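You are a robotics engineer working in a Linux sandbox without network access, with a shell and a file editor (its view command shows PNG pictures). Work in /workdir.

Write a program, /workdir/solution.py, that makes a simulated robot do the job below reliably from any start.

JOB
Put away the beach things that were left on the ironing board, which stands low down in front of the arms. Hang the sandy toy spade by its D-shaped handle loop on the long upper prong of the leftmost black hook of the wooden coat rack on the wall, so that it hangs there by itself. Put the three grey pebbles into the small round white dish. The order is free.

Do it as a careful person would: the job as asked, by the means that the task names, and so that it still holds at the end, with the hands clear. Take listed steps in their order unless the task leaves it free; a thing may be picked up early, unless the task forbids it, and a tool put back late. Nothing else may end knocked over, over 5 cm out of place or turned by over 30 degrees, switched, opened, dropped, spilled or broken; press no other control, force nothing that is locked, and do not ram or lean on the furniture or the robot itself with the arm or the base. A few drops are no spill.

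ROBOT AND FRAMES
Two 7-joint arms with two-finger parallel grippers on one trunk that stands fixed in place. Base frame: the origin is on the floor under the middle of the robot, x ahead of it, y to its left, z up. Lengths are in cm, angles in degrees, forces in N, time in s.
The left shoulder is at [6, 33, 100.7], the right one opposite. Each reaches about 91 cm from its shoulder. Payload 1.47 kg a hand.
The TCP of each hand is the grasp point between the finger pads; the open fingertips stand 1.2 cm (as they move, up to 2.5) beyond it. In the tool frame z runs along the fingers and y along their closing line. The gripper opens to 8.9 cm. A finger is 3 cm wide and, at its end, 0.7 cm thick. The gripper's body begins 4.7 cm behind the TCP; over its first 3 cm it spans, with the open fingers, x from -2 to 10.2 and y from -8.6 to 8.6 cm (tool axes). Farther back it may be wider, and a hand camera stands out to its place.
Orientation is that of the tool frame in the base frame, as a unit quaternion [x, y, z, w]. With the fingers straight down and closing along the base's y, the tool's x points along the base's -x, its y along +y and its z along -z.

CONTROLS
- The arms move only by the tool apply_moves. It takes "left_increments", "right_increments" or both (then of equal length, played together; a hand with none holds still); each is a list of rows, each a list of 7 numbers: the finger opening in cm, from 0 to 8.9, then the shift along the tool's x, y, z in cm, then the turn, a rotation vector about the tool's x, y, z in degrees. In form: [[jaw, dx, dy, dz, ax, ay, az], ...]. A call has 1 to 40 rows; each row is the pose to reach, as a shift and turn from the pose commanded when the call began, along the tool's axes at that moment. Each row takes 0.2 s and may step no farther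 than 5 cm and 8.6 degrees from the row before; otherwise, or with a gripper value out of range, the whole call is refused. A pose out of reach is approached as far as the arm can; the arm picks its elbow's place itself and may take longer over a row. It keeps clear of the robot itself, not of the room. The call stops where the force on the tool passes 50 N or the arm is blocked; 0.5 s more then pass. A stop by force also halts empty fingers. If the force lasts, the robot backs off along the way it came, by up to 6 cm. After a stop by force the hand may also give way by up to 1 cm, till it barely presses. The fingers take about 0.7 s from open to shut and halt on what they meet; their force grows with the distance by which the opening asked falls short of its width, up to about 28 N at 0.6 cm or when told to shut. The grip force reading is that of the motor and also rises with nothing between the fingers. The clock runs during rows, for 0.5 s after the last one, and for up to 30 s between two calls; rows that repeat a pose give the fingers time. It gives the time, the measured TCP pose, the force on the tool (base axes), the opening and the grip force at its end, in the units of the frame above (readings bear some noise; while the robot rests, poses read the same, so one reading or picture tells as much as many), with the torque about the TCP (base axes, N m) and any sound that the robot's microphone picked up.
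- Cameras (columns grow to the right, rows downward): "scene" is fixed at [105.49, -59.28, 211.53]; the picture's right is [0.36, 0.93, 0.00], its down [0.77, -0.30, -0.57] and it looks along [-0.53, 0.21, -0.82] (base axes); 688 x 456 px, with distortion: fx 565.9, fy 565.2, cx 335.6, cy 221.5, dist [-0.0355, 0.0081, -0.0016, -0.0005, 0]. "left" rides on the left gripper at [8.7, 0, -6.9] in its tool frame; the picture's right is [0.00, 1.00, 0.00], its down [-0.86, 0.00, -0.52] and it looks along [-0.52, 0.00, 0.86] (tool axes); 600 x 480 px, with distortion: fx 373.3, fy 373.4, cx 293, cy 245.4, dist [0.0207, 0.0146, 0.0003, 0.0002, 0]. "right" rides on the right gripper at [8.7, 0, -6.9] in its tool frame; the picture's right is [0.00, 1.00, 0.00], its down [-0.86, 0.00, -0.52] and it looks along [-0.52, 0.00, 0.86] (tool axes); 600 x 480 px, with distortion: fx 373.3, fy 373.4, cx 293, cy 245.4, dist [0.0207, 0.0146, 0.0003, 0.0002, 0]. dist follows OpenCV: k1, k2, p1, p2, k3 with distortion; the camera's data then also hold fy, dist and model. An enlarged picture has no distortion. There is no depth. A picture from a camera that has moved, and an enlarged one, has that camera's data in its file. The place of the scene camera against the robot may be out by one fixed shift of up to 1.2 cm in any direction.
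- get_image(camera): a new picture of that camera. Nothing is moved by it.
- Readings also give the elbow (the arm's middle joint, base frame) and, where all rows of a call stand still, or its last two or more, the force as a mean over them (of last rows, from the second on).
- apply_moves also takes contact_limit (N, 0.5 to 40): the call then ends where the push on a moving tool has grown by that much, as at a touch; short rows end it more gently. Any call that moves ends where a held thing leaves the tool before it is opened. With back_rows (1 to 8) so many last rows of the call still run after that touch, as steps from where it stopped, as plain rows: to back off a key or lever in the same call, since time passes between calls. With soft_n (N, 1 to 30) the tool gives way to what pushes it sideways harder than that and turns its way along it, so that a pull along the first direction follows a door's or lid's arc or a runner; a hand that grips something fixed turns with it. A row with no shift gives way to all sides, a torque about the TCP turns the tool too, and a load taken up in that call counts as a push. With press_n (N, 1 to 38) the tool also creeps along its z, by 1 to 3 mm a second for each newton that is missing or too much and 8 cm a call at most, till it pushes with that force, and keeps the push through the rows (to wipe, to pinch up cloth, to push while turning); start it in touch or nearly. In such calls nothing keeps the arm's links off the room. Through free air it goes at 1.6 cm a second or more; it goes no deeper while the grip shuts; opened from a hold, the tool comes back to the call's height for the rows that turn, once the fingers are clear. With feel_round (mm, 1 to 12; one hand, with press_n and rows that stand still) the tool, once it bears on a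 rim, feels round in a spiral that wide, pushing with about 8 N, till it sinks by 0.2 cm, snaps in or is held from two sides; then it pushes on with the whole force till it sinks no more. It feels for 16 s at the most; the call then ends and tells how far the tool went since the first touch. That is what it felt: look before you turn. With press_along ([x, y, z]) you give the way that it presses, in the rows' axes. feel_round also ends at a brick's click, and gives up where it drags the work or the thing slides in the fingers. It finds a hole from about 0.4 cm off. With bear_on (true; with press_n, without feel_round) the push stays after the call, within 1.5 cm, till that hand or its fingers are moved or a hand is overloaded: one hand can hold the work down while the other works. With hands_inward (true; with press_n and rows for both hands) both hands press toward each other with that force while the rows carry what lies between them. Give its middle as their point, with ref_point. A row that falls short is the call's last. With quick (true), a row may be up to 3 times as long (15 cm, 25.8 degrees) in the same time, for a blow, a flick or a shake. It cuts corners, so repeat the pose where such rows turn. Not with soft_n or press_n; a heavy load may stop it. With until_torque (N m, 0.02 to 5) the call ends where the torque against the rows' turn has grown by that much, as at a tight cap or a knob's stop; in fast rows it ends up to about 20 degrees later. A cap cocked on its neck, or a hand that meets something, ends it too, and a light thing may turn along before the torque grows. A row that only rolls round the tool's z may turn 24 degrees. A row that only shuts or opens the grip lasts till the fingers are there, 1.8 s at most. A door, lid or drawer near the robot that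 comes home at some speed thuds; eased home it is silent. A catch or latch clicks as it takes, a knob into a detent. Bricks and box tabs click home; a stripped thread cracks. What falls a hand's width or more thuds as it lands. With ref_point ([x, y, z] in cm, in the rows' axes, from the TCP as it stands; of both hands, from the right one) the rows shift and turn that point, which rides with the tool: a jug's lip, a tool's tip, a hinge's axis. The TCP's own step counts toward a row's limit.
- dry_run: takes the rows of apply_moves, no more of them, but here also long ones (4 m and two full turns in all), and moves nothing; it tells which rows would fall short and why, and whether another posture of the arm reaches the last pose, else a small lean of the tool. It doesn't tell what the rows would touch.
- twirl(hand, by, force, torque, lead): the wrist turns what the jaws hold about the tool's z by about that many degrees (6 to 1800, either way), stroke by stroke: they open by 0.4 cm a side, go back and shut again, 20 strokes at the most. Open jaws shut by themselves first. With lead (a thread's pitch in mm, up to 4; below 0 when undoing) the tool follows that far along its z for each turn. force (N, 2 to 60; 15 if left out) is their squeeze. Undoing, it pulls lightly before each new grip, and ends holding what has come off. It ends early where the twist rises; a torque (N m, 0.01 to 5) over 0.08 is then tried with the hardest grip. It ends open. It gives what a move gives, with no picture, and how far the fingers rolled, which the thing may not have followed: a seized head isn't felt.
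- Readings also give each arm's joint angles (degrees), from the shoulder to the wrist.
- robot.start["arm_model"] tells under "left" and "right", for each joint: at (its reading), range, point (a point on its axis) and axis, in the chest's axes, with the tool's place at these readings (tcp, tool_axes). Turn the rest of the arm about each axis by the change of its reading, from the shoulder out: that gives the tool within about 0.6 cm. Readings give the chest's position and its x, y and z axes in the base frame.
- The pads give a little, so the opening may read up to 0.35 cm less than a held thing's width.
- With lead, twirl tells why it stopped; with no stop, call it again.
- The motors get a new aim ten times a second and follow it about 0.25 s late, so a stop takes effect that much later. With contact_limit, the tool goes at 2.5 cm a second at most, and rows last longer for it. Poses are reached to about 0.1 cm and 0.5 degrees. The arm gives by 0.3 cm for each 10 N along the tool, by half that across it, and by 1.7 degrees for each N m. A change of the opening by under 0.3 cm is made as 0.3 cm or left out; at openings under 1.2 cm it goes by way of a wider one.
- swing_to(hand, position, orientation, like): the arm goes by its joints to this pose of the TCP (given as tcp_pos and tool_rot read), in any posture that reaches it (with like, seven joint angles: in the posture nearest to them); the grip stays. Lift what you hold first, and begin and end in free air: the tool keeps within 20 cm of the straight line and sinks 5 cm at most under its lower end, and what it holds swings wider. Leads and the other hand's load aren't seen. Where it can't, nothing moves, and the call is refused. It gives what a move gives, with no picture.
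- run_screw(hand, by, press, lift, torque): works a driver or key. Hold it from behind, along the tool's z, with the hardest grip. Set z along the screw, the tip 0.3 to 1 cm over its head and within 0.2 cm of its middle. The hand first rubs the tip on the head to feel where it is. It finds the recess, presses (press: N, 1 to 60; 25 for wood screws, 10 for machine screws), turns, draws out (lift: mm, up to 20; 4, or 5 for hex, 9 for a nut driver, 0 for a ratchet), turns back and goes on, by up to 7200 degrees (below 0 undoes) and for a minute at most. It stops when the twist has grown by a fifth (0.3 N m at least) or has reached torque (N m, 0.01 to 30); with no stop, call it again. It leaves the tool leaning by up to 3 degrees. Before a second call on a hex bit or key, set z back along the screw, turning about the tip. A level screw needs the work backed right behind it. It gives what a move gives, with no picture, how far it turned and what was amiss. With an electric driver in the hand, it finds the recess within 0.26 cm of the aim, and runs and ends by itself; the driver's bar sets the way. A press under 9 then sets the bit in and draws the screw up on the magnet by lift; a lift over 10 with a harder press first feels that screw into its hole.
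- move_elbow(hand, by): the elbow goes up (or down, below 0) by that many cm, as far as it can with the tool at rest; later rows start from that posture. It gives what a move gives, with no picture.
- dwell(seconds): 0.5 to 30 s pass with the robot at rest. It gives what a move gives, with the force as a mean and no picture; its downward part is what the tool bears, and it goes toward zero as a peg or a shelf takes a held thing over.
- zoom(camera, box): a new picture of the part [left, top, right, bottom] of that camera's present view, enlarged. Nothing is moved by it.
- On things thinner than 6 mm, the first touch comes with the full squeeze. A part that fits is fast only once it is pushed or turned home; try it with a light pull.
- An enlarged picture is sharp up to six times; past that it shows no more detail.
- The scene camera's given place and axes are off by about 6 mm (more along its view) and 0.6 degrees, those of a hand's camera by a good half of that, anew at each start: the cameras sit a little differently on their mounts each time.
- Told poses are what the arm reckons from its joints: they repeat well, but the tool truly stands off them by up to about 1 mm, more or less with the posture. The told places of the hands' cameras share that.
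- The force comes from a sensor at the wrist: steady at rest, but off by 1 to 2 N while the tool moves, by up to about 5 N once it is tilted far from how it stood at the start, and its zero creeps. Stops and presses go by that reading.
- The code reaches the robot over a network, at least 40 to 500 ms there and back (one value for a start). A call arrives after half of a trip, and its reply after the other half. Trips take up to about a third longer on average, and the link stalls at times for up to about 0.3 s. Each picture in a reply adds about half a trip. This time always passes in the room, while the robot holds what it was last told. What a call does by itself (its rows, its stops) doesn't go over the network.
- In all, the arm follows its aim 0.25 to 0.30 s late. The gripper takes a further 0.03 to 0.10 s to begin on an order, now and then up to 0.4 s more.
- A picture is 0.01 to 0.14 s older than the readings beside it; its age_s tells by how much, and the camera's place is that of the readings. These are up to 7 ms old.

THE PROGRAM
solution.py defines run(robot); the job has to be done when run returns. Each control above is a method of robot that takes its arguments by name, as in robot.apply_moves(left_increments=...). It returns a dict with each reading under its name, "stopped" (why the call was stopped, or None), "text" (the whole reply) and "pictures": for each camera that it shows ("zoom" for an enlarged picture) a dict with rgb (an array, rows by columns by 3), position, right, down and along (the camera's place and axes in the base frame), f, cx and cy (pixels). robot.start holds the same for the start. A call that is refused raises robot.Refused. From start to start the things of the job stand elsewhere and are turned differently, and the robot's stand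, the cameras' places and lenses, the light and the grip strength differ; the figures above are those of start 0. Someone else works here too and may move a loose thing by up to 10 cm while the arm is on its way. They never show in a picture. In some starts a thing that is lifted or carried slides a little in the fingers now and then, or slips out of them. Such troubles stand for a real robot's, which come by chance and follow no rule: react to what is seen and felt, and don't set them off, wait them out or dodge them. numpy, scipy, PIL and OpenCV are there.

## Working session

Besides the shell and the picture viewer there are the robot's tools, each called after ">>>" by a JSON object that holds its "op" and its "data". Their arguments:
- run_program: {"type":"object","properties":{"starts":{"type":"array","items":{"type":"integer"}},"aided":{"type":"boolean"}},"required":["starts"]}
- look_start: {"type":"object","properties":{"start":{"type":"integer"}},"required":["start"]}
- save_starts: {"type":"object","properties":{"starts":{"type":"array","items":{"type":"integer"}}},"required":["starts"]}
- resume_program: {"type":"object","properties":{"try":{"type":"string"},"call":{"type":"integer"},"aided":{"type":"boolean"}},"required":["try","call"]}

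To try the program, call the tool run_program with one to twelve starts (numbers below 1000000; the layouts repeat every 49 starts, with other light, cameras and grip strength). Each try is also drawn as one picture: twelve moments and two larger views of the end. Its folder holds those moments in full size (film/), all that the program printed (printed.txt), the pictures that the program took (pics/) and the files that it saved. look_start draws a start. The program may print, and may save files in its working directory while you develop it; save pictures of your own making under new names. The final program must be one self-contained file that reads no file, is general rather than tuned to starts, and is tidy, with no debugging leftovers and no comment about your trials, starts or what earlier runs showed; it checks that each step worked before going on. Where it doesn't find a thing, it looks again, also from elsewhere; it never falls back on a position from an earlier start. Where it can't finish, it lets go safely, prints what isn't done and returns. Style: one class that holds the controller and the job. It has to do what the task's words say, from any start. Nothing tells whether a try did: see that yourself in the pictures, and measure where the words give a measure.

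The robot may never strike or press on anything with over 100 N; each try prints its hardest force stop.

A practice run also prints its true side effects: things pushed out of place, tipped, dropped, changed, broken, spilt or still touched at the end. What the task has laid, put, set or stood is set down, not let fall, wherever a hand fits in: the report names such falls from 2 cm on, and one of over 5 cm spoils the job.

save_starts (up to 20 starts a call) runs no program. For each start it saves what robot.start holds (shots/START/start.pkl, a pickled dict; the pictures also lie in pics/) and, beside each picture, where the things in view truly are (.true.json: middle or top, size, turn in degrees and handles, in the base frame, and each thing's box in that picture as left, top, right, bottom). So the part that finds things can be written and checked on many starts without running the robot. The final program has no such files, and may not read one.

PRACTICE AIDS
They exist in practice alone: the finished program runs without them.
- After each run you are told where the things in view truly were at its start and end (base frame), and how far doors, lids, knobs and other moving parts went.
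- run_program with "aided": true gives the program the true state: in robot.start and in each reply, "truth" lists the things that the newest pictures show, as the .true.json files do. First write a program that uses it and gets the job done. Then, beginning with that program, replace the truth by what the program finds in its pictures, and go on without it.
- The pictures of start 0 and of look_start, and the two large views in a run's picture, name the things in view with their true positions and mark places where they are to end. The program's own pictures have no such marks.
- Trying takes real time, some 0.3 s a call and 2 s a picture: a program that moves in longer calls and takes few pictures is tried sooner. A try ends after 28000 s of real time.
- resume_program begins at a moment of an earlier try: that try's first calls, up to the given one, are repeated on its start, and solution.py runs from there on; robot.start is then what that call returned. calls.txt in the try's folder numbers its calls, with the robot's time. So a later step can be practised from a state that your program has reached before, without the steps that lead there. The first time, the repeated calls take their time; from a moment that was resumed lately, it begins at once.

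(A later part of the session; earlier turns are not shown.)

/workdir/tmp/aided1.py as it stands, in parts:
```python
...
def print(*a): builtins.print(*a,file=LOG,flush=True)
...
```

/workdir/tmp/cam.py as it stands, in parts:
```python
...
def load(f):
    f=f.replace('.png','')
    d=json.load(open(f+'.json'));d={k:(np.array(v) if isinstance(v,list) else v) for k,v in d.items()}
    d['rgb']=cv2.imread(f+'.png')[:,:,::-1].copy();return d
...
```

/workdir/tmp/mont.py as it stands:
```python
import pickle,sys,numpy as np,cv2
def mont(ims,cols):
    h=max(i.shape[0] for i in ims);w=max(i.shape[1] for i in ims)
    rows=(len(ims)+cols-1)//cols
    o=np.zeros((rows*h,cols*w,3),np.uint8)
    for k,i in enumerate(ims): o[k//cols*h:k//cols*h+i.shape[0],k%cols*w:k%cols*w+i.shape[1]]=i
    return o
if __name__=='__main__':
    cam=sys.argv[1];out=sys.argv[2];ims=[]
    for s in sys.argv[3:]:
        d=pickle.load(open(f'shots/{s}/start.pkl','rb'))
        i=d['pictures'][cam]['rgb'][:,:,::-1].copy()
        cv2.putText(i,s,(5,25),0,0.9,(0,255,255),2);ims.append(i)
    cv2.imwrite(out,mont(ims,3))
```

```bash
cd /workdir; ls; ls tmp runs; cat tmp/kin.py; cat tmp/base.py; cat tmp/cam.py; cat tmp/m.py
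```

```text
pics
runs
shots
solution.py
start0
tmp
runs:
002_start1
005_start0
006_start0
007_start0
008_start0
009_start0
010_start0
010_start12
011_start1
011_start14
011_start17
011_start19
011_start36
011_start39
011_start4
011_start45
011_start6
011_start8
012_start1

tmp:
a.png
aided1.py
b.png
base.py
cam.py
g.py
g2.py
kin.py
m.py
mont.py
tab.py
import numpy as np, pickle
from scipy.spatial.transform import Rotation as Rot
from scipy.optimize import least_squares
S=pickle.load(open('/workdir/shots/0/start.pkl','rb'))
CH=np.array([0,0,100.7])
def rod(a,t):
    K=np.array([[0,-a[2],a[1]],[a[2],0,-a[0]],[-a[1],a[0],0]])
    return np.eye(3)+np.sin(t)*K+(1-np.cos(t))*K@K
def fk(h,q):
    m=S['arm_model'][h]; R=np.eye(3); t=np.zeros(3); pts=[];ax=[]
    for i in range(7):
        a=np.array(m['axis'][i]);a/=np.linalg.norm(a);p=np.array(m['point'][i])
        pts.append(R@p+t+CH);ax.append(R@a)
        Ri=rod(a,np.radians(q[i]-m['at'][i])); t=t+R@(p-Ri@p); R=R@Ri
    return R@np.array(m['tcp'])+t+CH, R@np.array(m['tool_axes']).T, np.array(pts), np.array(ax)
def ik(h,p,R,q0,w=0.003):
    lo,hi=np.array(S['arm_model'][h]['range']).T
    def r(q):
        P,RR,_,_=fk(h,q)
        return np.r_[P-p,Rot.from_matrix(RR@R.T).as_rotvec()*30,(q-q0)*w]
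    s=least_squares(r,np.clip(q0,lo+3,hi-3),bounds=(lo+2,hi-2))
    return s.x,np.linalg.norm(s.fun[:6])
def frame(z,x):
    z=np.array(z,float);z/=np.linalg.norm(z);x=np.array(x,float);x-=z*(x@z);x/=np.linalg.norm(x)
    return np.c_[x,np.cross(z,x),z]
if __name__=='__main__':
    np.set_printoptions(precision=1,suppress=True,linewidth=160)
    q0=np.array(S['right_joint angles'])
    print(fk('right',np.zeros(7)));print(fk('left',np.zeros(7)))
    for hx,hy in [(35,-69.5),(40,-59.5),(30,-59.5),(20,-74.5),(25,-79.5)]:
      for up in (1,-1):
        q=q0.copy();print('hook',hx,hy,'cam up',up)
        R0=frame((0,0,-1),(0,-up,0)); p0=np.array([hx+20,hy+52,89.])
        for t in np.linspace(0,1,6):
            Rm=Rot.from_euler('z',t*90*up,degrees=True).as_matrix()@fk('right',q0)[1]
            q,e=ik('right',(1-t)*fk('right',q0)[0]+t*p0,Rm,q)
        print(q,round(e,2),fk('right',q)[2][3])
        for t in np.linspace(0,1,11)[1:]:
            Rm=Rot.from_euler('x',-t*90,degrees=True).as_matrix()@R0
            q,e=ik('right',(1-t)*p0+t*np.array([hx,hy+5,150]),Rm,q)
            if round(t*10)%5==0: print(q,round(e,2),fk('right',q)[2][[2,3,4]].ravel())
import numpy as np, cv2
from scipy.spatial.transform import Rotation as Rot
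from scipy.optimize import least_squares
np.set_printoptions(precision=2,suppress=True,linewidth=160)
def rod(a,t):
    K=np.array([[0,-a[2],a[1]],[a[2],0,-a[0]],[-a[1],a[0],0]])
    return np.eye(3)+np.sin(t)*K+(1-np.cos(t))*K@K
def frame(z,x):
    z=np.array(z,float);z/=np.linalg.norm(z);x=np.array(x,float);x-=z*(x@z);x/=np.linalg.norm(x)
    return np.c_[x,np.cross(z,x),z]
class B:
    def __init__(s,robot):
        s.r=robot;s.st=robot.start;s.model=robot.start.get('arm_model');s.CH=np.array([0,0,100.7])
    def fk(s,h,q):
        m=s.model[h]; R=np.eye(3); t=np.zeros(3); pts=[]
        for i in range(7):
            a=np.array(m['axis'][i]);a/=np.linalg.norm(a);p=np.array(m['point'][i])
            pts.append(R@p+t+s.CH)
            Ri=rod(a,np.radians(q[i]-m['at'][i])); t=t+R@(p-Ri@p); R=R@Ri
        return R@np.array(m['tcp'])+t+s.CH, R@np.array(m['tool_axes']).T, np.array(pts)
    def ik(s,h,p,R,q0,w=0.003):
        lo,hi=np.array(s.model[h]['range']).T;q0=np.array(q0,float)
        def r(q):
            P,RR,_=s.fk(h,q)
            return np.r_[P-p,Rot.from_matrix(RR@R.T).as_rotvec()*30,(q-q0)*w]
        o=least_squares(r,np.clip(q0,lo+3,hi-3),bounds=(lo+2,hi-2))
        return o.x,np.linalg.norm(o.fun[:6])
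    def pose(s,h): return np.array(s.st[h+'_tcp_pos']),Rot.from_quat(s.st[h+'_tool_rot']).as_matrix()
    def log(s,tag,h):
        r=s.st
        print(tag,r['time_s'],r['stopped'],'p',r[h+'_tcp_pos'],'q',r[h+'_joint angles'],'elb',r[h+'_elbow'],'F',r[h+'_force'],'M',r[h+'_moment'],'w',r[h+'_width'],r[h+'_grip_force'])
    def swing(s,h,p,R,like):
        q,e=s.ik(h,np.array(p,float),R,like);print('ik',q,e)
        s.st=s.r.swing_to(hand=h,position=[float(v) for v in p],orientation=Rot.from_matrix(R).as_quat().tolist(),like=q.tolist());s.log('swing',h)
    def move(s,h,p,R=None,jaw=8.9,step=3,**kw):
        p0,R0=s.pose(h);R=R0 if R is None else R
        d=R0.T@(np.array(p,float)-p0);rv=np.degrees(Rot.from_matrix(R0.T@R).as_rotvec())
        n=int(max(1,np.ceil(np.linalg.norm(d)/step),np.ceil(np.linalg.norm(rv)/7)))
        rows=[[jaw,*(d*k/n),*(rv*k/n)] for k in range(1,n+1)]
        s.st=s.r.apply_moves(**{h+'_increments':np.array(rows).tolist()},**kw);s.log('move',h)
    def look(s,c,eye,at,xhint):
        a=np.array(at,float)-eye;a/=np.linalg.norm(a)
        up=np.array(xhint,float);up-=a*(a@up);up/=np.linalg.norm(up)
        t=np.radians(31.3);z=a*np.cos(t)+up*np.sin(t);x=up*np.cos(t)-a*np.sin(t)
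        R=frame(z,x);return np.array(eye,float)-R@[8.7,0,-6.9],R
    def roll(s,h,by,jaw=8.9):
        n=int(np.ceil(abs(by)/20))
        s.st=s.r.apply_moves(**{h+'_increments':[[jaw,0,0,0,0,0,by*k/n] for k in range(1,n+1)]});s.log('roll',h)
import json,cv2,numpy as np
np.set_printoptions(precision=2,suppress=True,linewidth=160)
def load(f):
    f=f.replace('.png','')
    d=json.load(open(f+'.json'));d={k:(np.array(v) if isinstance(v,list) else v) for k,v in d.items()}
    d['rgb']=cv2.imread(f+'.png')[:,:,::-1].copy();return d
def ray(p,u,v):
    K=np.array([[p['f'],0,p['cx']],[0,p.get('fy',p['f']),p['cy']],[0,0,1]])
    x,y=cv2.undistortPoints(np.array([[[u,v]]],float),K,np.array(p.get('dist',np.zeros(5)),float))[0,0]
    d=p['right']*x+p['down']*y+p['along'];return d/np.linalg.norm(d)
def hit(p,u,v,ax,val):
    d=ray(p,u,v);return p['position']+d*(val-p['position'][ax])/d[ax]
def tri(obs):
    A=np.zeros((3,3));b=np.zeros(3)
    for p,u,v in obs:
        d=ray(p,u,v);M=np.eye(3)-np.outer(d,d);A+=M;b+=M@p['position']
    return np.linalg.solve(A,b)
import sys,cv2,numpy as np
sys.path.insert(0,'/workdir/tmp')
from mont import mont
out=sys.argv[1];cols=int(sys.argv[2]);sc=float(sys.argv[3]);ims=[]
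for f in sys.argv[4:]:
    i=cv2.imread(f)
    if sc!=1:i=cv2.resize(i,None,fx=sc,fy=sc,interpolation=cv2.INTER_AREA)
    t=f.split('/');cv2.putText(i,(t[-3][-9:]+' ' if len(t)>2 else '')+t[-1][:-4],(3,14),0,0.45,(0,255,255),1);ims.append(i)
cv2.imwrite(out,mont(ims,cols))
```

```bash
cd /workdir; cat tmp/aided1.py; nproc; free -g
```

```text
import numpy as np, cv2
from scipy.spatial.transform import Rotation
np.set_printoptions(precision=2,suppress=True,linewidth=200)
import builtins,pickle
LOG=open('log.txt','w')
def print(*a): builtins.print(*a,file=LOG,flush=True)
UP=np.array([0,0,1.]); DOWN=np.diag([1.,-1.,-1.])
def unit(v): v=np.asarray(v,float);return v/np.linalg.norm(v)
def level(h): return np.array([np.cos(np.radians(h)),np.sin(np.radians(h)),0])
def bearing(v): return np.degrees(np.arctan2(v[1],v[0]))
def wrap(a): return (a+180)%360-180
def att(h,t): return Rotation.from_euler('ZY',[h,-t],degrees=True).as_matrix()@DOWN
def split(R):
    z=R[:,2];ax=np.cross(-UP,z);s=np.linalg.norm(ax)
    lean=ax/max(s,1e-9)*np.arctan2(s,-z[2])
    return lean,bearing(Rotation.from_rotvec(-lean).apply(R[:,0]))
def tip(w): return np.sqrt(5.5**2-(w/2-0.9)**2)-3.0
def drop(t,w):
    t=np.radians(t);return (tip(w)-.35)*np.cos(t)+1.2*abs(np.sin(t))+.35
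class J:
    def __init__(s,r):
        s.r=r;s.st=r.start;s.jaw={'left':8.9,'right':8.9};s.truth={}
        s.sh={h:np.array(r.start['arm_model'][h]['point'][0])+r.start['chest position'] for h in s.jaw}
        s.top=87.9;s.meta=[]
    def pose(s,h): return np.array(s.st[h+'_tcp_pos']),Rotation.from_quat(s.st[h+'_tool_rot']).as_matrix()
    def stretch(s,h,p,R):
        d=p-24.7*R[:,2]-s.sh[h];a=d@R[:,2];return np.hypot(a,np.sqrt(d@d-a*a)-7.6)
    def move(s,h,p=None,R=None,jaw=None,pace=3.5,touch=None,tag=''):
        p0,R0=s.pose(h);p=p0 if p is None else p;R=R0 if R is None else R
        if jaw is not None:s.jaw[h]=jaw
        (l0,h0),(l1,h1)=split(R0),split(R)
        n=int(max(1,np.ceil(np.linalg.norm(p-p0)/pace),np.ceil(np.hypot(np.degrees(np.linalg.norm(l1-l0)),h1-h0)/6.5)))
        W=[(p0+(p-p0)*k,Rotation.from_rotvec(l0+(l1-l0)*k).as_matrix()@att(h0+(h1-h0)*k,0)) for k in np.arange(1,n+1)/n]
        for i in range(0,n,22):
            p0,R0=s.pose(h)
            rows=[[s.jaw[h],*(R0.T@(a-p0)),*Rotation.from_matrix(R0.T@b).as_rotvec(degrees=True)] for a,b in W[i:i+22]]
            s.st=s.r.apply_moves(**{h+'_increments':np.array(rows).tolist()},**({'contact_limit':touch} if touch else {}))
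            if s.st['stopped']:break
        r=s.st;a,b=s.pose(h);err=np.linalg.norm(a-p)
        snd=[l for l in r['text'].split('\n') if 'sound' in l or 'hear' in l]
        if tag or r['stopped'] or err>.4 or snd: print(' ',tag,h,r['time_s'],(r['stopped'] or '').replace('the force on the tool changed by as much as was asked; the commanded pose now lies on the row\'s line, as far along as the tool got','TOUCH'),a,'err %.2f'%err,'q',np.round(r[h+'_joint angles']).astype(int),'w',r[h+'_width'],r[h+'_grip_force'],snd)
        return not r['stopped']
    def see(s,h):
        r=s.r.get_image(camera=h)
        for t in r['truth']:
            if 'centre' in t: s.truth[(t['name'],t['size'][0] if 'size' in t else 0)]=t
        s.meta.append(dict(hand=h,pose=s.pose(h),w=s.st[h+'_width'],truth=r['truth'],pos=r['pictures'][h]['position'],t=s.st['time_s']));pickle.dump(s.meta,open('meta.pkl','wb'))
        return r['pictures'][h]
    def eye(s,h,eye,hd,t):
        R=att(hd,t);s.move(h,np.array(eye,float)-R@[8.7,0,-6.9],R,jaw=8.9);return s.see(h)
    def park(s,h): s.move(h,np.array([36,s.sh[h][1],123]),att(0,0))
    def plan(s,h,P,long=None,lift=7):
        best=None;az=bearing(P-s.sh[h])
        for hd in az+np.arange(-90,91,5):
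            for t in range(0,46,5):
                R=att(hd,t);p=np.array([P[0],P[1],s.top+drop(t,3.3)+.15])-level(hd)*1.75*np.sin(np.radians(t))*0.3
                if max(s.stretch(h,p,R),s.stretch(h,p+UP*lift,R))>63.8: continue
                c=(t/22)**2+(abs(hd-az)/150)**2+(0 if long is None else (min(abs((hd-long+90)%180-90),45)/20)**2)
                if best is None or c<best[0]:best=(c,h,hd,t,p,R)
                break
        return best
    def pebble(s,key,k):
        for attempt in range(5):
            t=s.truth[key];P=np.array(t['centre']);D=np.array(s.truth[('ramekin',8.6)]['centre'])
            if np.linalg.norm((P-D)[:2])<3.5: return
            o=[]
            for h in s.jaw:
                a,b=s.plan(h,P,t['yaw']),s.plan(h,D,lift=6)
                if a:o.append((a[0]+(b[0] if b and b[3]<=35 else 5),a,b))
            c,(c1,h,hd,tl,p,R),b=min(o,key=lambda x:x[0])
            print('pebble',key,P,t['yaw'],'->',h,round(hd),tl,round(c1,2),b and (round(b[2]),b[3]))
            other='left' if h=='right' else 'right'
            if s.pose(other)[0][0]>37:s.move(other,s.pose(other)[0]+UP*2);s.park(other)
            s.move(h,p+UP*7,R,jaw=5.6);s.see(h)
            if np.linalg.norm(np.array(s.truth[key]['centre'])-P)>.3: print('MOVED',s.truth[key]);continue
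            s.move(h,p,R,pace=.5,touch=4,tag='down')
            s.move(h,jaw=0,tag='shut');s.see(h)
            if s.st[h+'_width']<1: s.move(h,p+UP*7,R,jaw=5.6);s.see(h);continue
            inh=R.T@(np.array(s.truth[key]['centre'])-s.pose(h)[0]);print('  in hand',inh,s.truth[key]['yaw'],s.truth[key]['tilt'])
            ok=s.move(h,p+UP*5.3,R,pace=1.5)
            w=s.st[h+'_width']
            if ok and b and b[3]<=35 and w<3.8:
                R2=b[5];hd=b[2]
                for look in range(3):
                    D=np.array(s.truth[('ramekin',8.6)]['centre'])
                    c=D+level(hd)*[1.2,-1.2,0.8][k];c[2]=s.top+4.2+1+1.2
                    ok=s.move(h,c-R2@inh,R2,tag='over');s.see(h)
                    if not ok or np.linalg.norm(np.array(s.truth[('ramekin',8.6)]['centre'])-D)<.2:break
                    print('DISH MOVED',s.truth[('ramekin',8.6)])
                if ok:
                    print('  in hand',R2.T@(np.array(s.truth[key]['centre'])-s.pose(h)[0]),s.truth[key]['tilt'])
                    s.move(h,c-R2@inh-UP*5.4,R2,pace=.2,touch=2.5,tag='set');s.see(h);print('  at',np.array(s.truth[key]['centre'])-D)
                    s.move(h,jaw=w+.6);s.move(h,s.pose(h)[0]+UP*7,pace=1);s.see(h)
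                    D2=np.array(s.truth[('ramekin',8.6)]['centre'])
                    for kk,t in s.truth.items():
                        if kk[0]=='beach pebble' and np.linalg.norm(np.array(t['centre'])-D2)<5: print('   IN',kk[1],np.array(t['centre'])-D2,t['tilt'],t['foot_top_z'],'dish shift',D2-D)
            elif ok:
                c=np.array([s.board[0]-6,0,s.top+.9]);c[1]=max(np.arange(-12,13,2.),key=lambda y:min(np.hypot(t['centre'][0]-c[0],t['centre'][1]-y) for kk,t in s.truth.items() if kk[0] in('ramekin','beach pebble') and kk!=key))
                R2=att(bearing(c-s.sh[h]),tl)
                ok=s.move(h,c-R2@inh+UP*5.3,R2,tag='relay')
                if ok:s.move(h,c-R2@inh-UP*.5,R2,pace=.3,touch=2.5,tag='set');s.move(h,jaw=5.6);s.move(h,s.pose(h)[0]+UP*7,pace=1.5);s.see(h)
            if not ok: s.move(h,s.pose(h)[0]+UP*10,jaw=8.9);s.see(h);print('LOST',s.truth[key])
    def spade(s):
        h='right';key=('sand spade',8.5)
        for attempt in range(4):
            t=s.truth[key];S=np.array(t['centre']);hd=wrap(t['yaw']-90);R=att(hd,30)
            p=S+level(hd)*6.3;p[2]=s.top+drop(30,1.8)+.15
            s.move(h,p+UP*10,R,jaw=5);s.see(h)
            if np.linalg.norm(np.array(s.truth[key]['centre'])-S)>.3: print('MOVED',s.truth[key]);continue
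            s.move(h,p,R,pace=.5,touch=4,tag='down');s.move(h,jaw=0,tag='shut');s.see(h)
            p0,R0=s.pose(h);bar=R0.T@(S+level(hd)*16.3-p0)
            def rep(tag):
                s.see(h);p,R=s.pose(h);t=s.truth[key];print('  ',tag,'in hand',R.T@(np.array(t['centre'])-p),t['yaw'],t['tilt'],t['centre'])
            rep('a')
            ok=s.move(h,p+UP*5,R,pace=1.5);rep('b')
            e=np.array([0,.65,.76]);n=np.array([0,-.76,.65])
            def to(P,th,**kw):
                R=att(-90,120-th);return s.move(h,s.ball+P-R@bar,R,**kw)
            ok=ok and to([0,12,0],30,tag='front');rep('d')
            if not ok: s.eye(h,[62,-18,135],0,36);print('LOST',s.truth[key]);continue
            to(n*1.9+e*3,30,pace=1.5,tag='tip');rep('e')
            to(n*1.9-e*2,30,pace=.3,touch=3);rep('f')
            to(n*1.7-e*2.4,22,pace=.3,touch=3)
            to(n*.7-e*2.4,22,pace=.1,touch=2,tag='seat');rep('g')
            s.move(h,jaw=2.4);s.move(h,jaw=7);s.move(h,s.pose(h)[0]+[0,15,3],pace=1.5);rep('h')
            s.move(h,s.pose(h)[0]+[0,10,0]);s.park(h)
            return
    def run(s):
        for t in s.st['truth']:
            if 'centre' in t: s.truth[(t['name'],t['size'][0] if 'size' in t else 0)]=t
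            if 'hook' in t['name']: s.ball=np.array(t['top'])+[0,2.9,2.8]
        s.board=s.ball+[30,59.6,0]
        for h in s.jaw:
            s.st=s.r.swing_to(hand=h,position=[36,s.sh[h][1],123],orientation=Rotation.from_matrix(att(0,0)).as_quat().tolist(),like=[0,-22,0,95,0,108,0])
        for h in s.jaw: s.eye(h,[62,s.sh[h][1]*.55,138],0,36)
        for h in s.jaw:
            p=np.array([s.board[0]-2,s.sh[h][1]*.7,s.top+10]);s.move(h,p,att(0,10),jaw=5);s.see(h);s.park(h)
        s.eye('right',[36,-20,155],-90,121.3);s.eye('right',[22,-20,155],-90,121.3)
        for d in (-8,8):
            s.eye('right',s.ball+[d,26,0],-90-d*2,111.3);s.r.zoom(camera='right',box=[173,120,413,312])
        s.spade()
        for k,key in enumerate([k for k in s.truth if k[0]=='beach pebble']): s.pebble(key,k)
        for h in s.jaw:s.park(h)
def run(robot): J(robot).run()
2
               total        used        free      shared  buff/cache   available
Mem:               3           0           3           0           0           3
Swap:              0           0           0
```

```bash
cd /workdir; ls runs/011_start4 runs/011_start4/pics | head -120; cat runs/011_start4/log.txt | cut -c1-220 | head -60; python3 - <<'E'
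import pickle
S=pickle.load(open('shots/0/start.pkl','rb'))
print(S.keys())
print(S['arm_model'])
print({k:(v if k!='rgb' else v.shape) for k,v in S['pictures']['left'].items()})
print(S['text'])
E
```

```text
runs/011_start4:
calls.txt
film
film.png
log.txt
meta.pkl
pics
printed.txt
solution.py

runs/011_start4/pics:
000_left.json
000_left.png
000_right.json
000_right.png
000_scene.json
000_scene.png
005_left.json
005_left.png
008_right.json
008_right.png
010_left.json
010_left.png
014_right.json
014_right.png
020_right.json
020_right.png
022_right.json
022_right.png
024_right.json
024_right.png
025_zoom.json
025_zoom.png
028_right.json
028_right.png
029_zoom.json
029_zoom.png
031_right.json
031_right.png
   right 42.3  [ 50.23 -29.   139.33] err 45.00 q [  28   48   36   21 -142  141   54] w 4.99 0.0 []
dict_keys(['stopped', 'text', 'time_s', 'left_tcp_pos', 'left_tool_rot', 'left_force', 'left_moment', 'left_width', 'left_grip_force', 'left_joint angles', 'left_elbow', 'right_tcp_pos', 'right_tool_rot', 'right_force', 'right_moment', 'right_width', 'right_grip_force', 'right_joint angles', 'right_elbow', 'chest position', 'chest axes', 'pictures', 'arm_model'])
{'left': {'at': [87.05, -51.29, -32.62, 97.01, -30.96, 125.07, -133.81], 'range': [[-175.0, 175.0], [-116.0, 118.0], [-175.0, 175.0], [-3.0, 181.0], [-175.0, 175.0], [-95.0, 178.0], [-175.0, 175.0]], 'point': [[6.0, 33.0, 0.0], [6.0, 33.0, 0.0], [4.82, 55.83, 18.33], [7.79, 53.22, 21.78], [27.41, 38.54, 46.93], [27.41, 38.54, 46.93], [32.68, 33.04, 37.24]], 'axis': [[0.0, 0.0, -1.0], [0.9987, 0.0514, 0.0], [0.0401, -0.7792, -0.6254], [0.8238, 0.38, -0.4207], [-0.5662, 0.5898, -0.5759], [0.7214, 0.6925, 0.0], [-0.001, 0.0011, 1.0]], 'slides': [False, False, False, False, False, False, False], 'tcp': [32.7, 33.03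, 22.26], 'tool_axes': [[-1.0, -0.0004, -0.001], [-0.0004, 1.0, -0.0011], [0.001, -0.0011, -1.0]]}, 'right': {'at': [60.38, -40.11, -28.5, 99.04, -20.16, 116.03, -151.21], 'range': [[-175.0, 175.0], [-116.0, 118.0], [-175.0, 175.0], [-3.0, 181.0], [-175.0, 175.0], [-95.0, 178.0], [-175.0, 175.0]], 'point': [[6.0, -33.0, 0.0], [6.0, -33.0, 0.0], [-3.33, -49.41, 22.41], [0.59, -47.58, 25.38], [26.05, -36.64, 46.96], [26.05, -36.64, 46.96], [32.72, -33.01, 37.26]], 'axis': [[0.0, 0.0, 1.0], [-0.8693, 0.4942, 0.0], [-0.3184, -0.56, 0.7649], [-0.5836, 0.7516, 0.3074], [0.7877, 0.4322, 0.4389], [-0.48, 0.8773, -0.0024], [0.0012, -0.0021, -1.0]], 'slides': [False, False, False, False, False, False, False], 'tcp': [32.74, -33.04, 22.28], 'tool_axes': [[-1.0, 0.0018, -0.0012], [0.0018, 1.0, -0.0021], [0.0012, -0.0021, -1.0]]}}
{'position': array([ 24.06,  32.99, 129.98]), 'right': array([-4.0e-04,  1.0e+00, -1.4e-03]), 'down': array([0.8549, 0.001 , 0.5188]), 'along': array([ 0.5188, -0.001 , -0.8549]), 'f': 373.3, 'cx': 293.0, 'cy': 245.4, 'fy': 373.4, 'dist': array([0.0207, 0.0146, 0.0003, 0.0002, 0.    ]), 'model': 'radial', 'age_s': 0.035, 'rgb': (480, 600, 3)}
time_s: 0.0
left_tcp_pos: [32.69, 33.01, 122.97]
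left_tool_rot: [0.0, 1.0, -0.001, 0.001]
left_force: [0.0, 0.0, 0.0]
left_moment: [0.0, 0.0, 0.0]
left_width: 8.88
left_grip_force: 0.1
left_joint angles: [87.1, -51.3, -32.6, 97.0, -31.0, 125.1, -133.8]
left_elbow: [7.81, 53.21, 122.49]
right_tcp_pos: [32.75, -33.04, 122.98]
right_tool_rot: [0.001, 1.0, -0.001, 0.001]
right_force: [0.0, 0.0, 0.0]
right_moment: [0.0, 0.0, 0.0]
right_width: 8.88
right_grip_force: 0.1
right_joint angles: [60.4, -40.1, -28.5, 99.0, -20.2, 116.0, -151.2]
right_elbow: [0.59, -47.61, 126.1]
chest position: [0.03, -0.01, 100.71]
chest axes: [[1.0, 0.0, 0.0], [0.0, 1.0, 0.0], [0.0, 0.0, 1.0]]
```

View /workdir/start0/pics/000_scene.png

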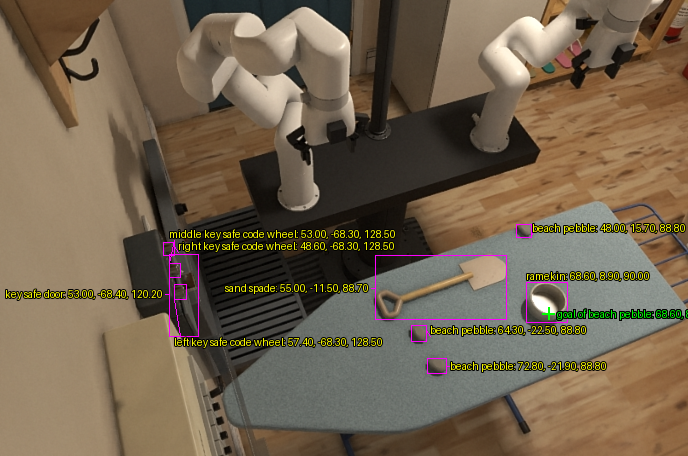

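```bash
cd /workdir; for s in 4 14 8 19 36 6; do ls runs/011_start$s/pics/*.png | grep -v 000_ | head -2; done > /tmp/l.txt; python3 tmp/m.py tmp/a.png 4 0.8 $(cat /tmp/l.txt); for s in 1 4 6 8 14 17 19 36 39 45; do echo $s $(ls runs/011_start$s/pics/*.png | xargs -n1 basename | sed 's/.png//' | tr '\n' ' '); done
```

```text
1 000_left 000_right 000_scene 005_left 008_right 010_left 014_right 020_right 022_right 025_right 026_zoom 028_right 029_zoom 032_right 036_right 037_right 039_right 042_right 044_right 047_right 050_right 055_right 061_right 065_right 069_right 071_right 075_right 080_left 084_left 087_left 090_left 093_left 098_right 102_right 105_right 108_right 111_right
4 000_left 000_right 000_scene 005_left 008_right 010_left 014_right 020_right 022_right 024_right 025_zoom 028_right 029_zoom 031_right
6 000_left 000_right 000_scene 005_left 008_right 010_left 014_right 020_right 022_right 025_right 026_zoom 028_right 030_zoom 033_right 037_right 038_right 040_right 043_right 045_right 048_right 052_right 057_right 062_right 066_right 070_right 074_right 077_right 083_left 087_left 095_left 100_right 103_right 107_right 109_right 113_right 115_right 119_right 121_right 123_right 127_right 130_right 133_right 136_right
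8 000_left 000_right 000_scene 005_left 008_right 010_left 014_right 020_right 022_right 025_right 026_zoom 028_right 029_zoom 033_right 037_right 038_right 040_right 043_right 045_right 048_right 051_right 056_right 063_right 067_right 074_right 079_left 083_left 086_left 090_left 093_left 096_left 099_left 103_left 105_left 109_left 114_right 117_right 124_right 129_left 132_left 136_left 138_left 141_left
14 000_left 000_right 000_scene 005_left 008_right 010_left 014_right 020_right 022_right 025_right 026_zoom 028_right 029_zoom 032_right 036_right 037_right 039_right 042_right 044_right 047_right 050_right 055_right 060_right 064_right 068_right 072_right 075_right 078_right 082_right 085_right 088_right 090_right 094_right 096_right 100_right 103_right 107_right 110_right 113_right 115_right 119_right 122_right 125_right 128_right
17 000_left 000_right 000_scene 005_left 008_right 010_left 014_right 020_right 022_right 025_right 026_zoom 028_right 029_zoom 032_right 036_right 037_right 039_right 042_right 044_right 047_right 050_right 055_right 060_right 063_right 067_right 070_right 074_right 077_right 080_right 084_right 087_right 089_right 093_right 096_right 098_right 102_right 105_right 108_right 111_right 113_right 117_right 120_right 122_right 126_right
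19 000_left 000_right 000_scene 005_left 008_right 010_left 014_right 020_right 022_right 025_right 026_zoom 028_right 029_zoom 032_right
36 000_left 000_right 000_scene 005_left 008_right 010_left 014_right 020_right 022_right 025_right 026_zoom 028_right 029_zoom 032_right 036_right 037_right 039_right 043_right 045_right 048_right 051_right 056_right 062_right 066_right 070_right 074_right 077_right 083_left 086_left 090_left 093_left 096_left 101_right 105_right 108_right 111_right 114_right
39 000_left 000_right 000_scene 005_left 008_right 010_left 014_right 020_right 022_right 025_right 026_zoom 028_right 029_zoom 032_right 036_right 037_right 039_right 042_right 044_right 047_right 050_right 055_right 061_left 065_left 067_left 069_left 073_left 077_left 079_left 083_left 085_left 089_left 092_left 094_left 097_left 100_left 104_left 106_left 110_left 115_right 118_right 125_right 130_left 134_left 137_left 139_left 143_left
45 000_left 000_right 000_scene 005_left 008_right 010_left 014_right 020_right 022_right 025_right 026_zoom 028_right 029_zoom 032_right 036_right 037_right 039_right 042_right 044_right 047_right 050_right 055_right 061_right 065_right 068_right 071_right 074_right 080_left 083_left 087_left 090_left 093_left 098_right 102_right 105_right 108_right 111_right
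```

View /workdir/tmp/a.png

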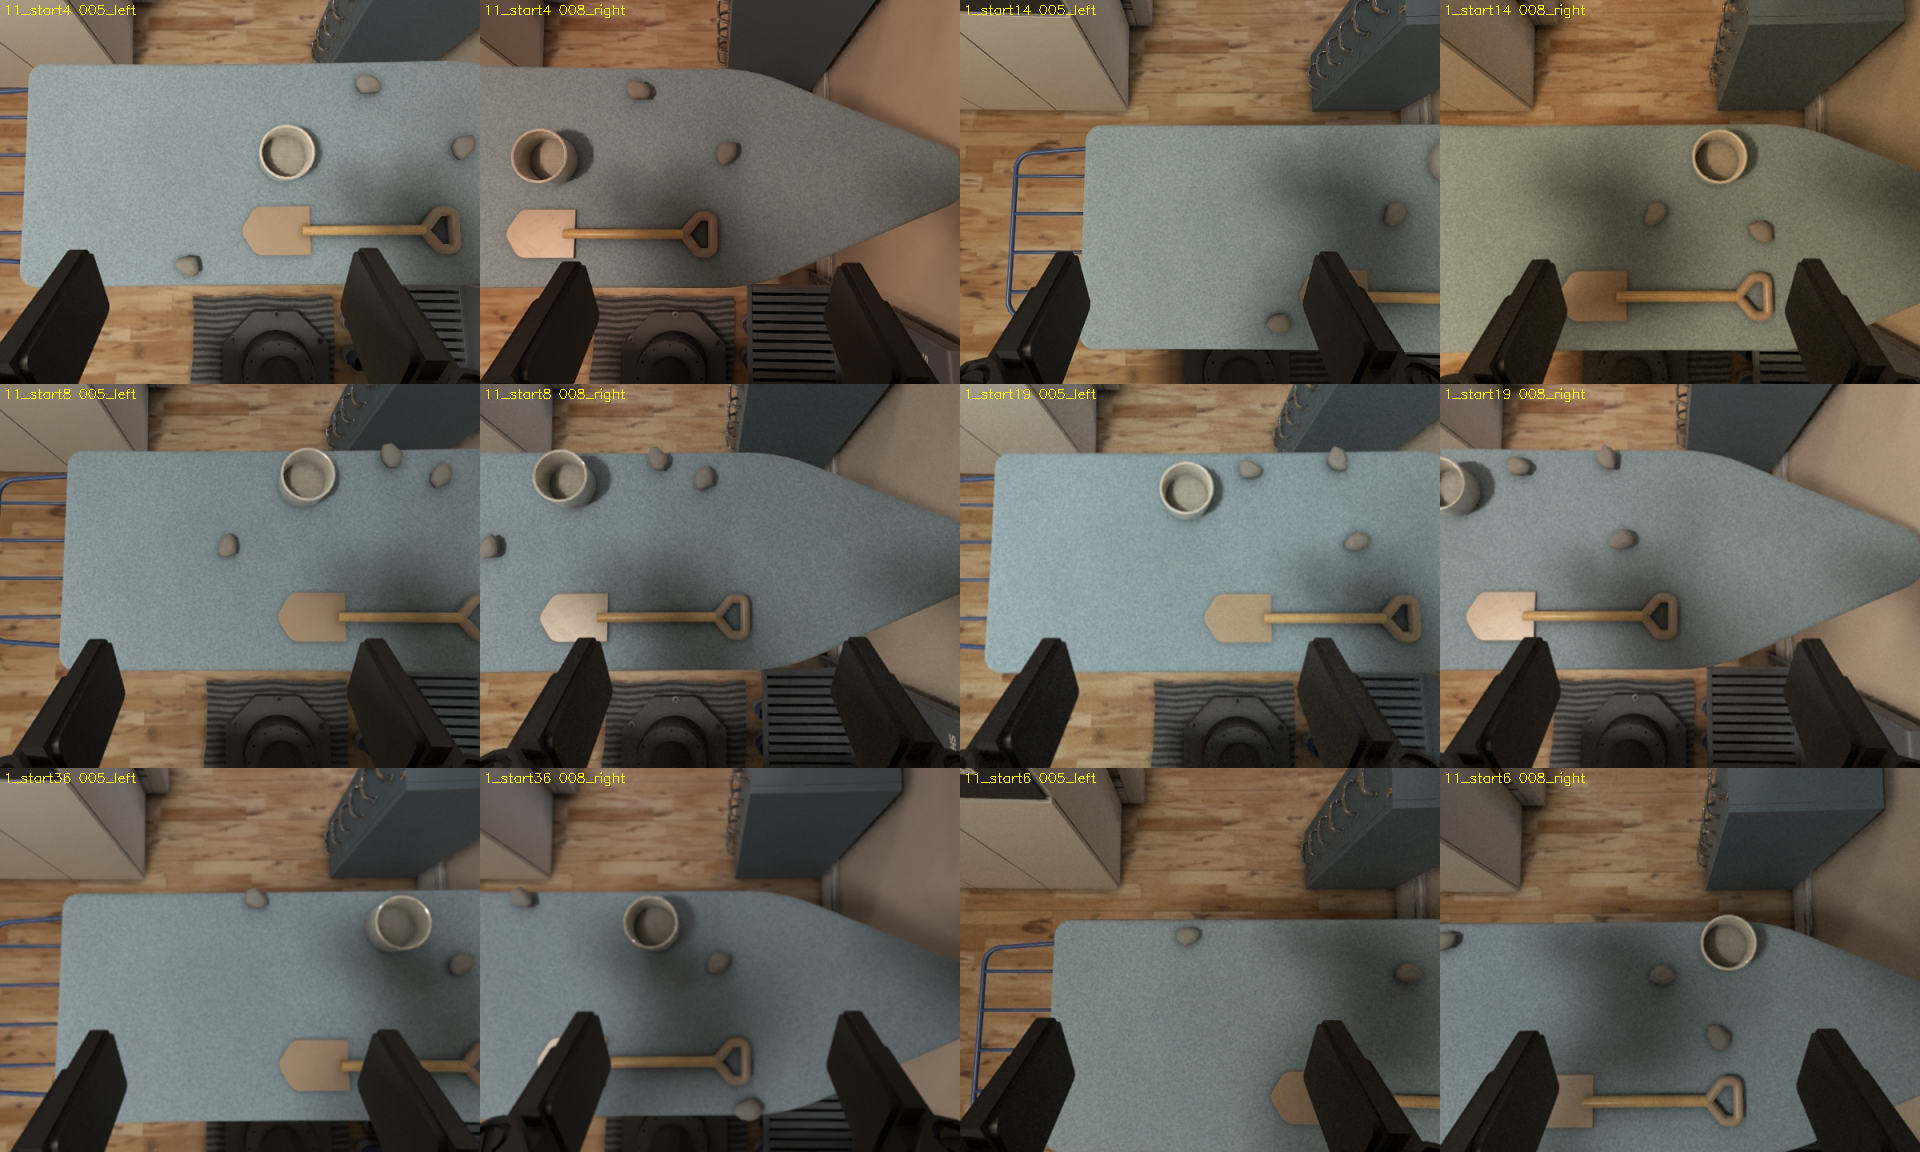

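```bash
cd /workdir; python3 tmp/m.py tmp/a.png 4 0.75 $(for s in 4 14 8 19; do echo runs/011_start$s/pics/020_right.png runs/011_start$s/pics/022_right.png; ls runs/011_start$s/pics/02[45]_right.png; echo runs/011_start$s/pics/028_right.png; done)
```

```text
(no output)
```

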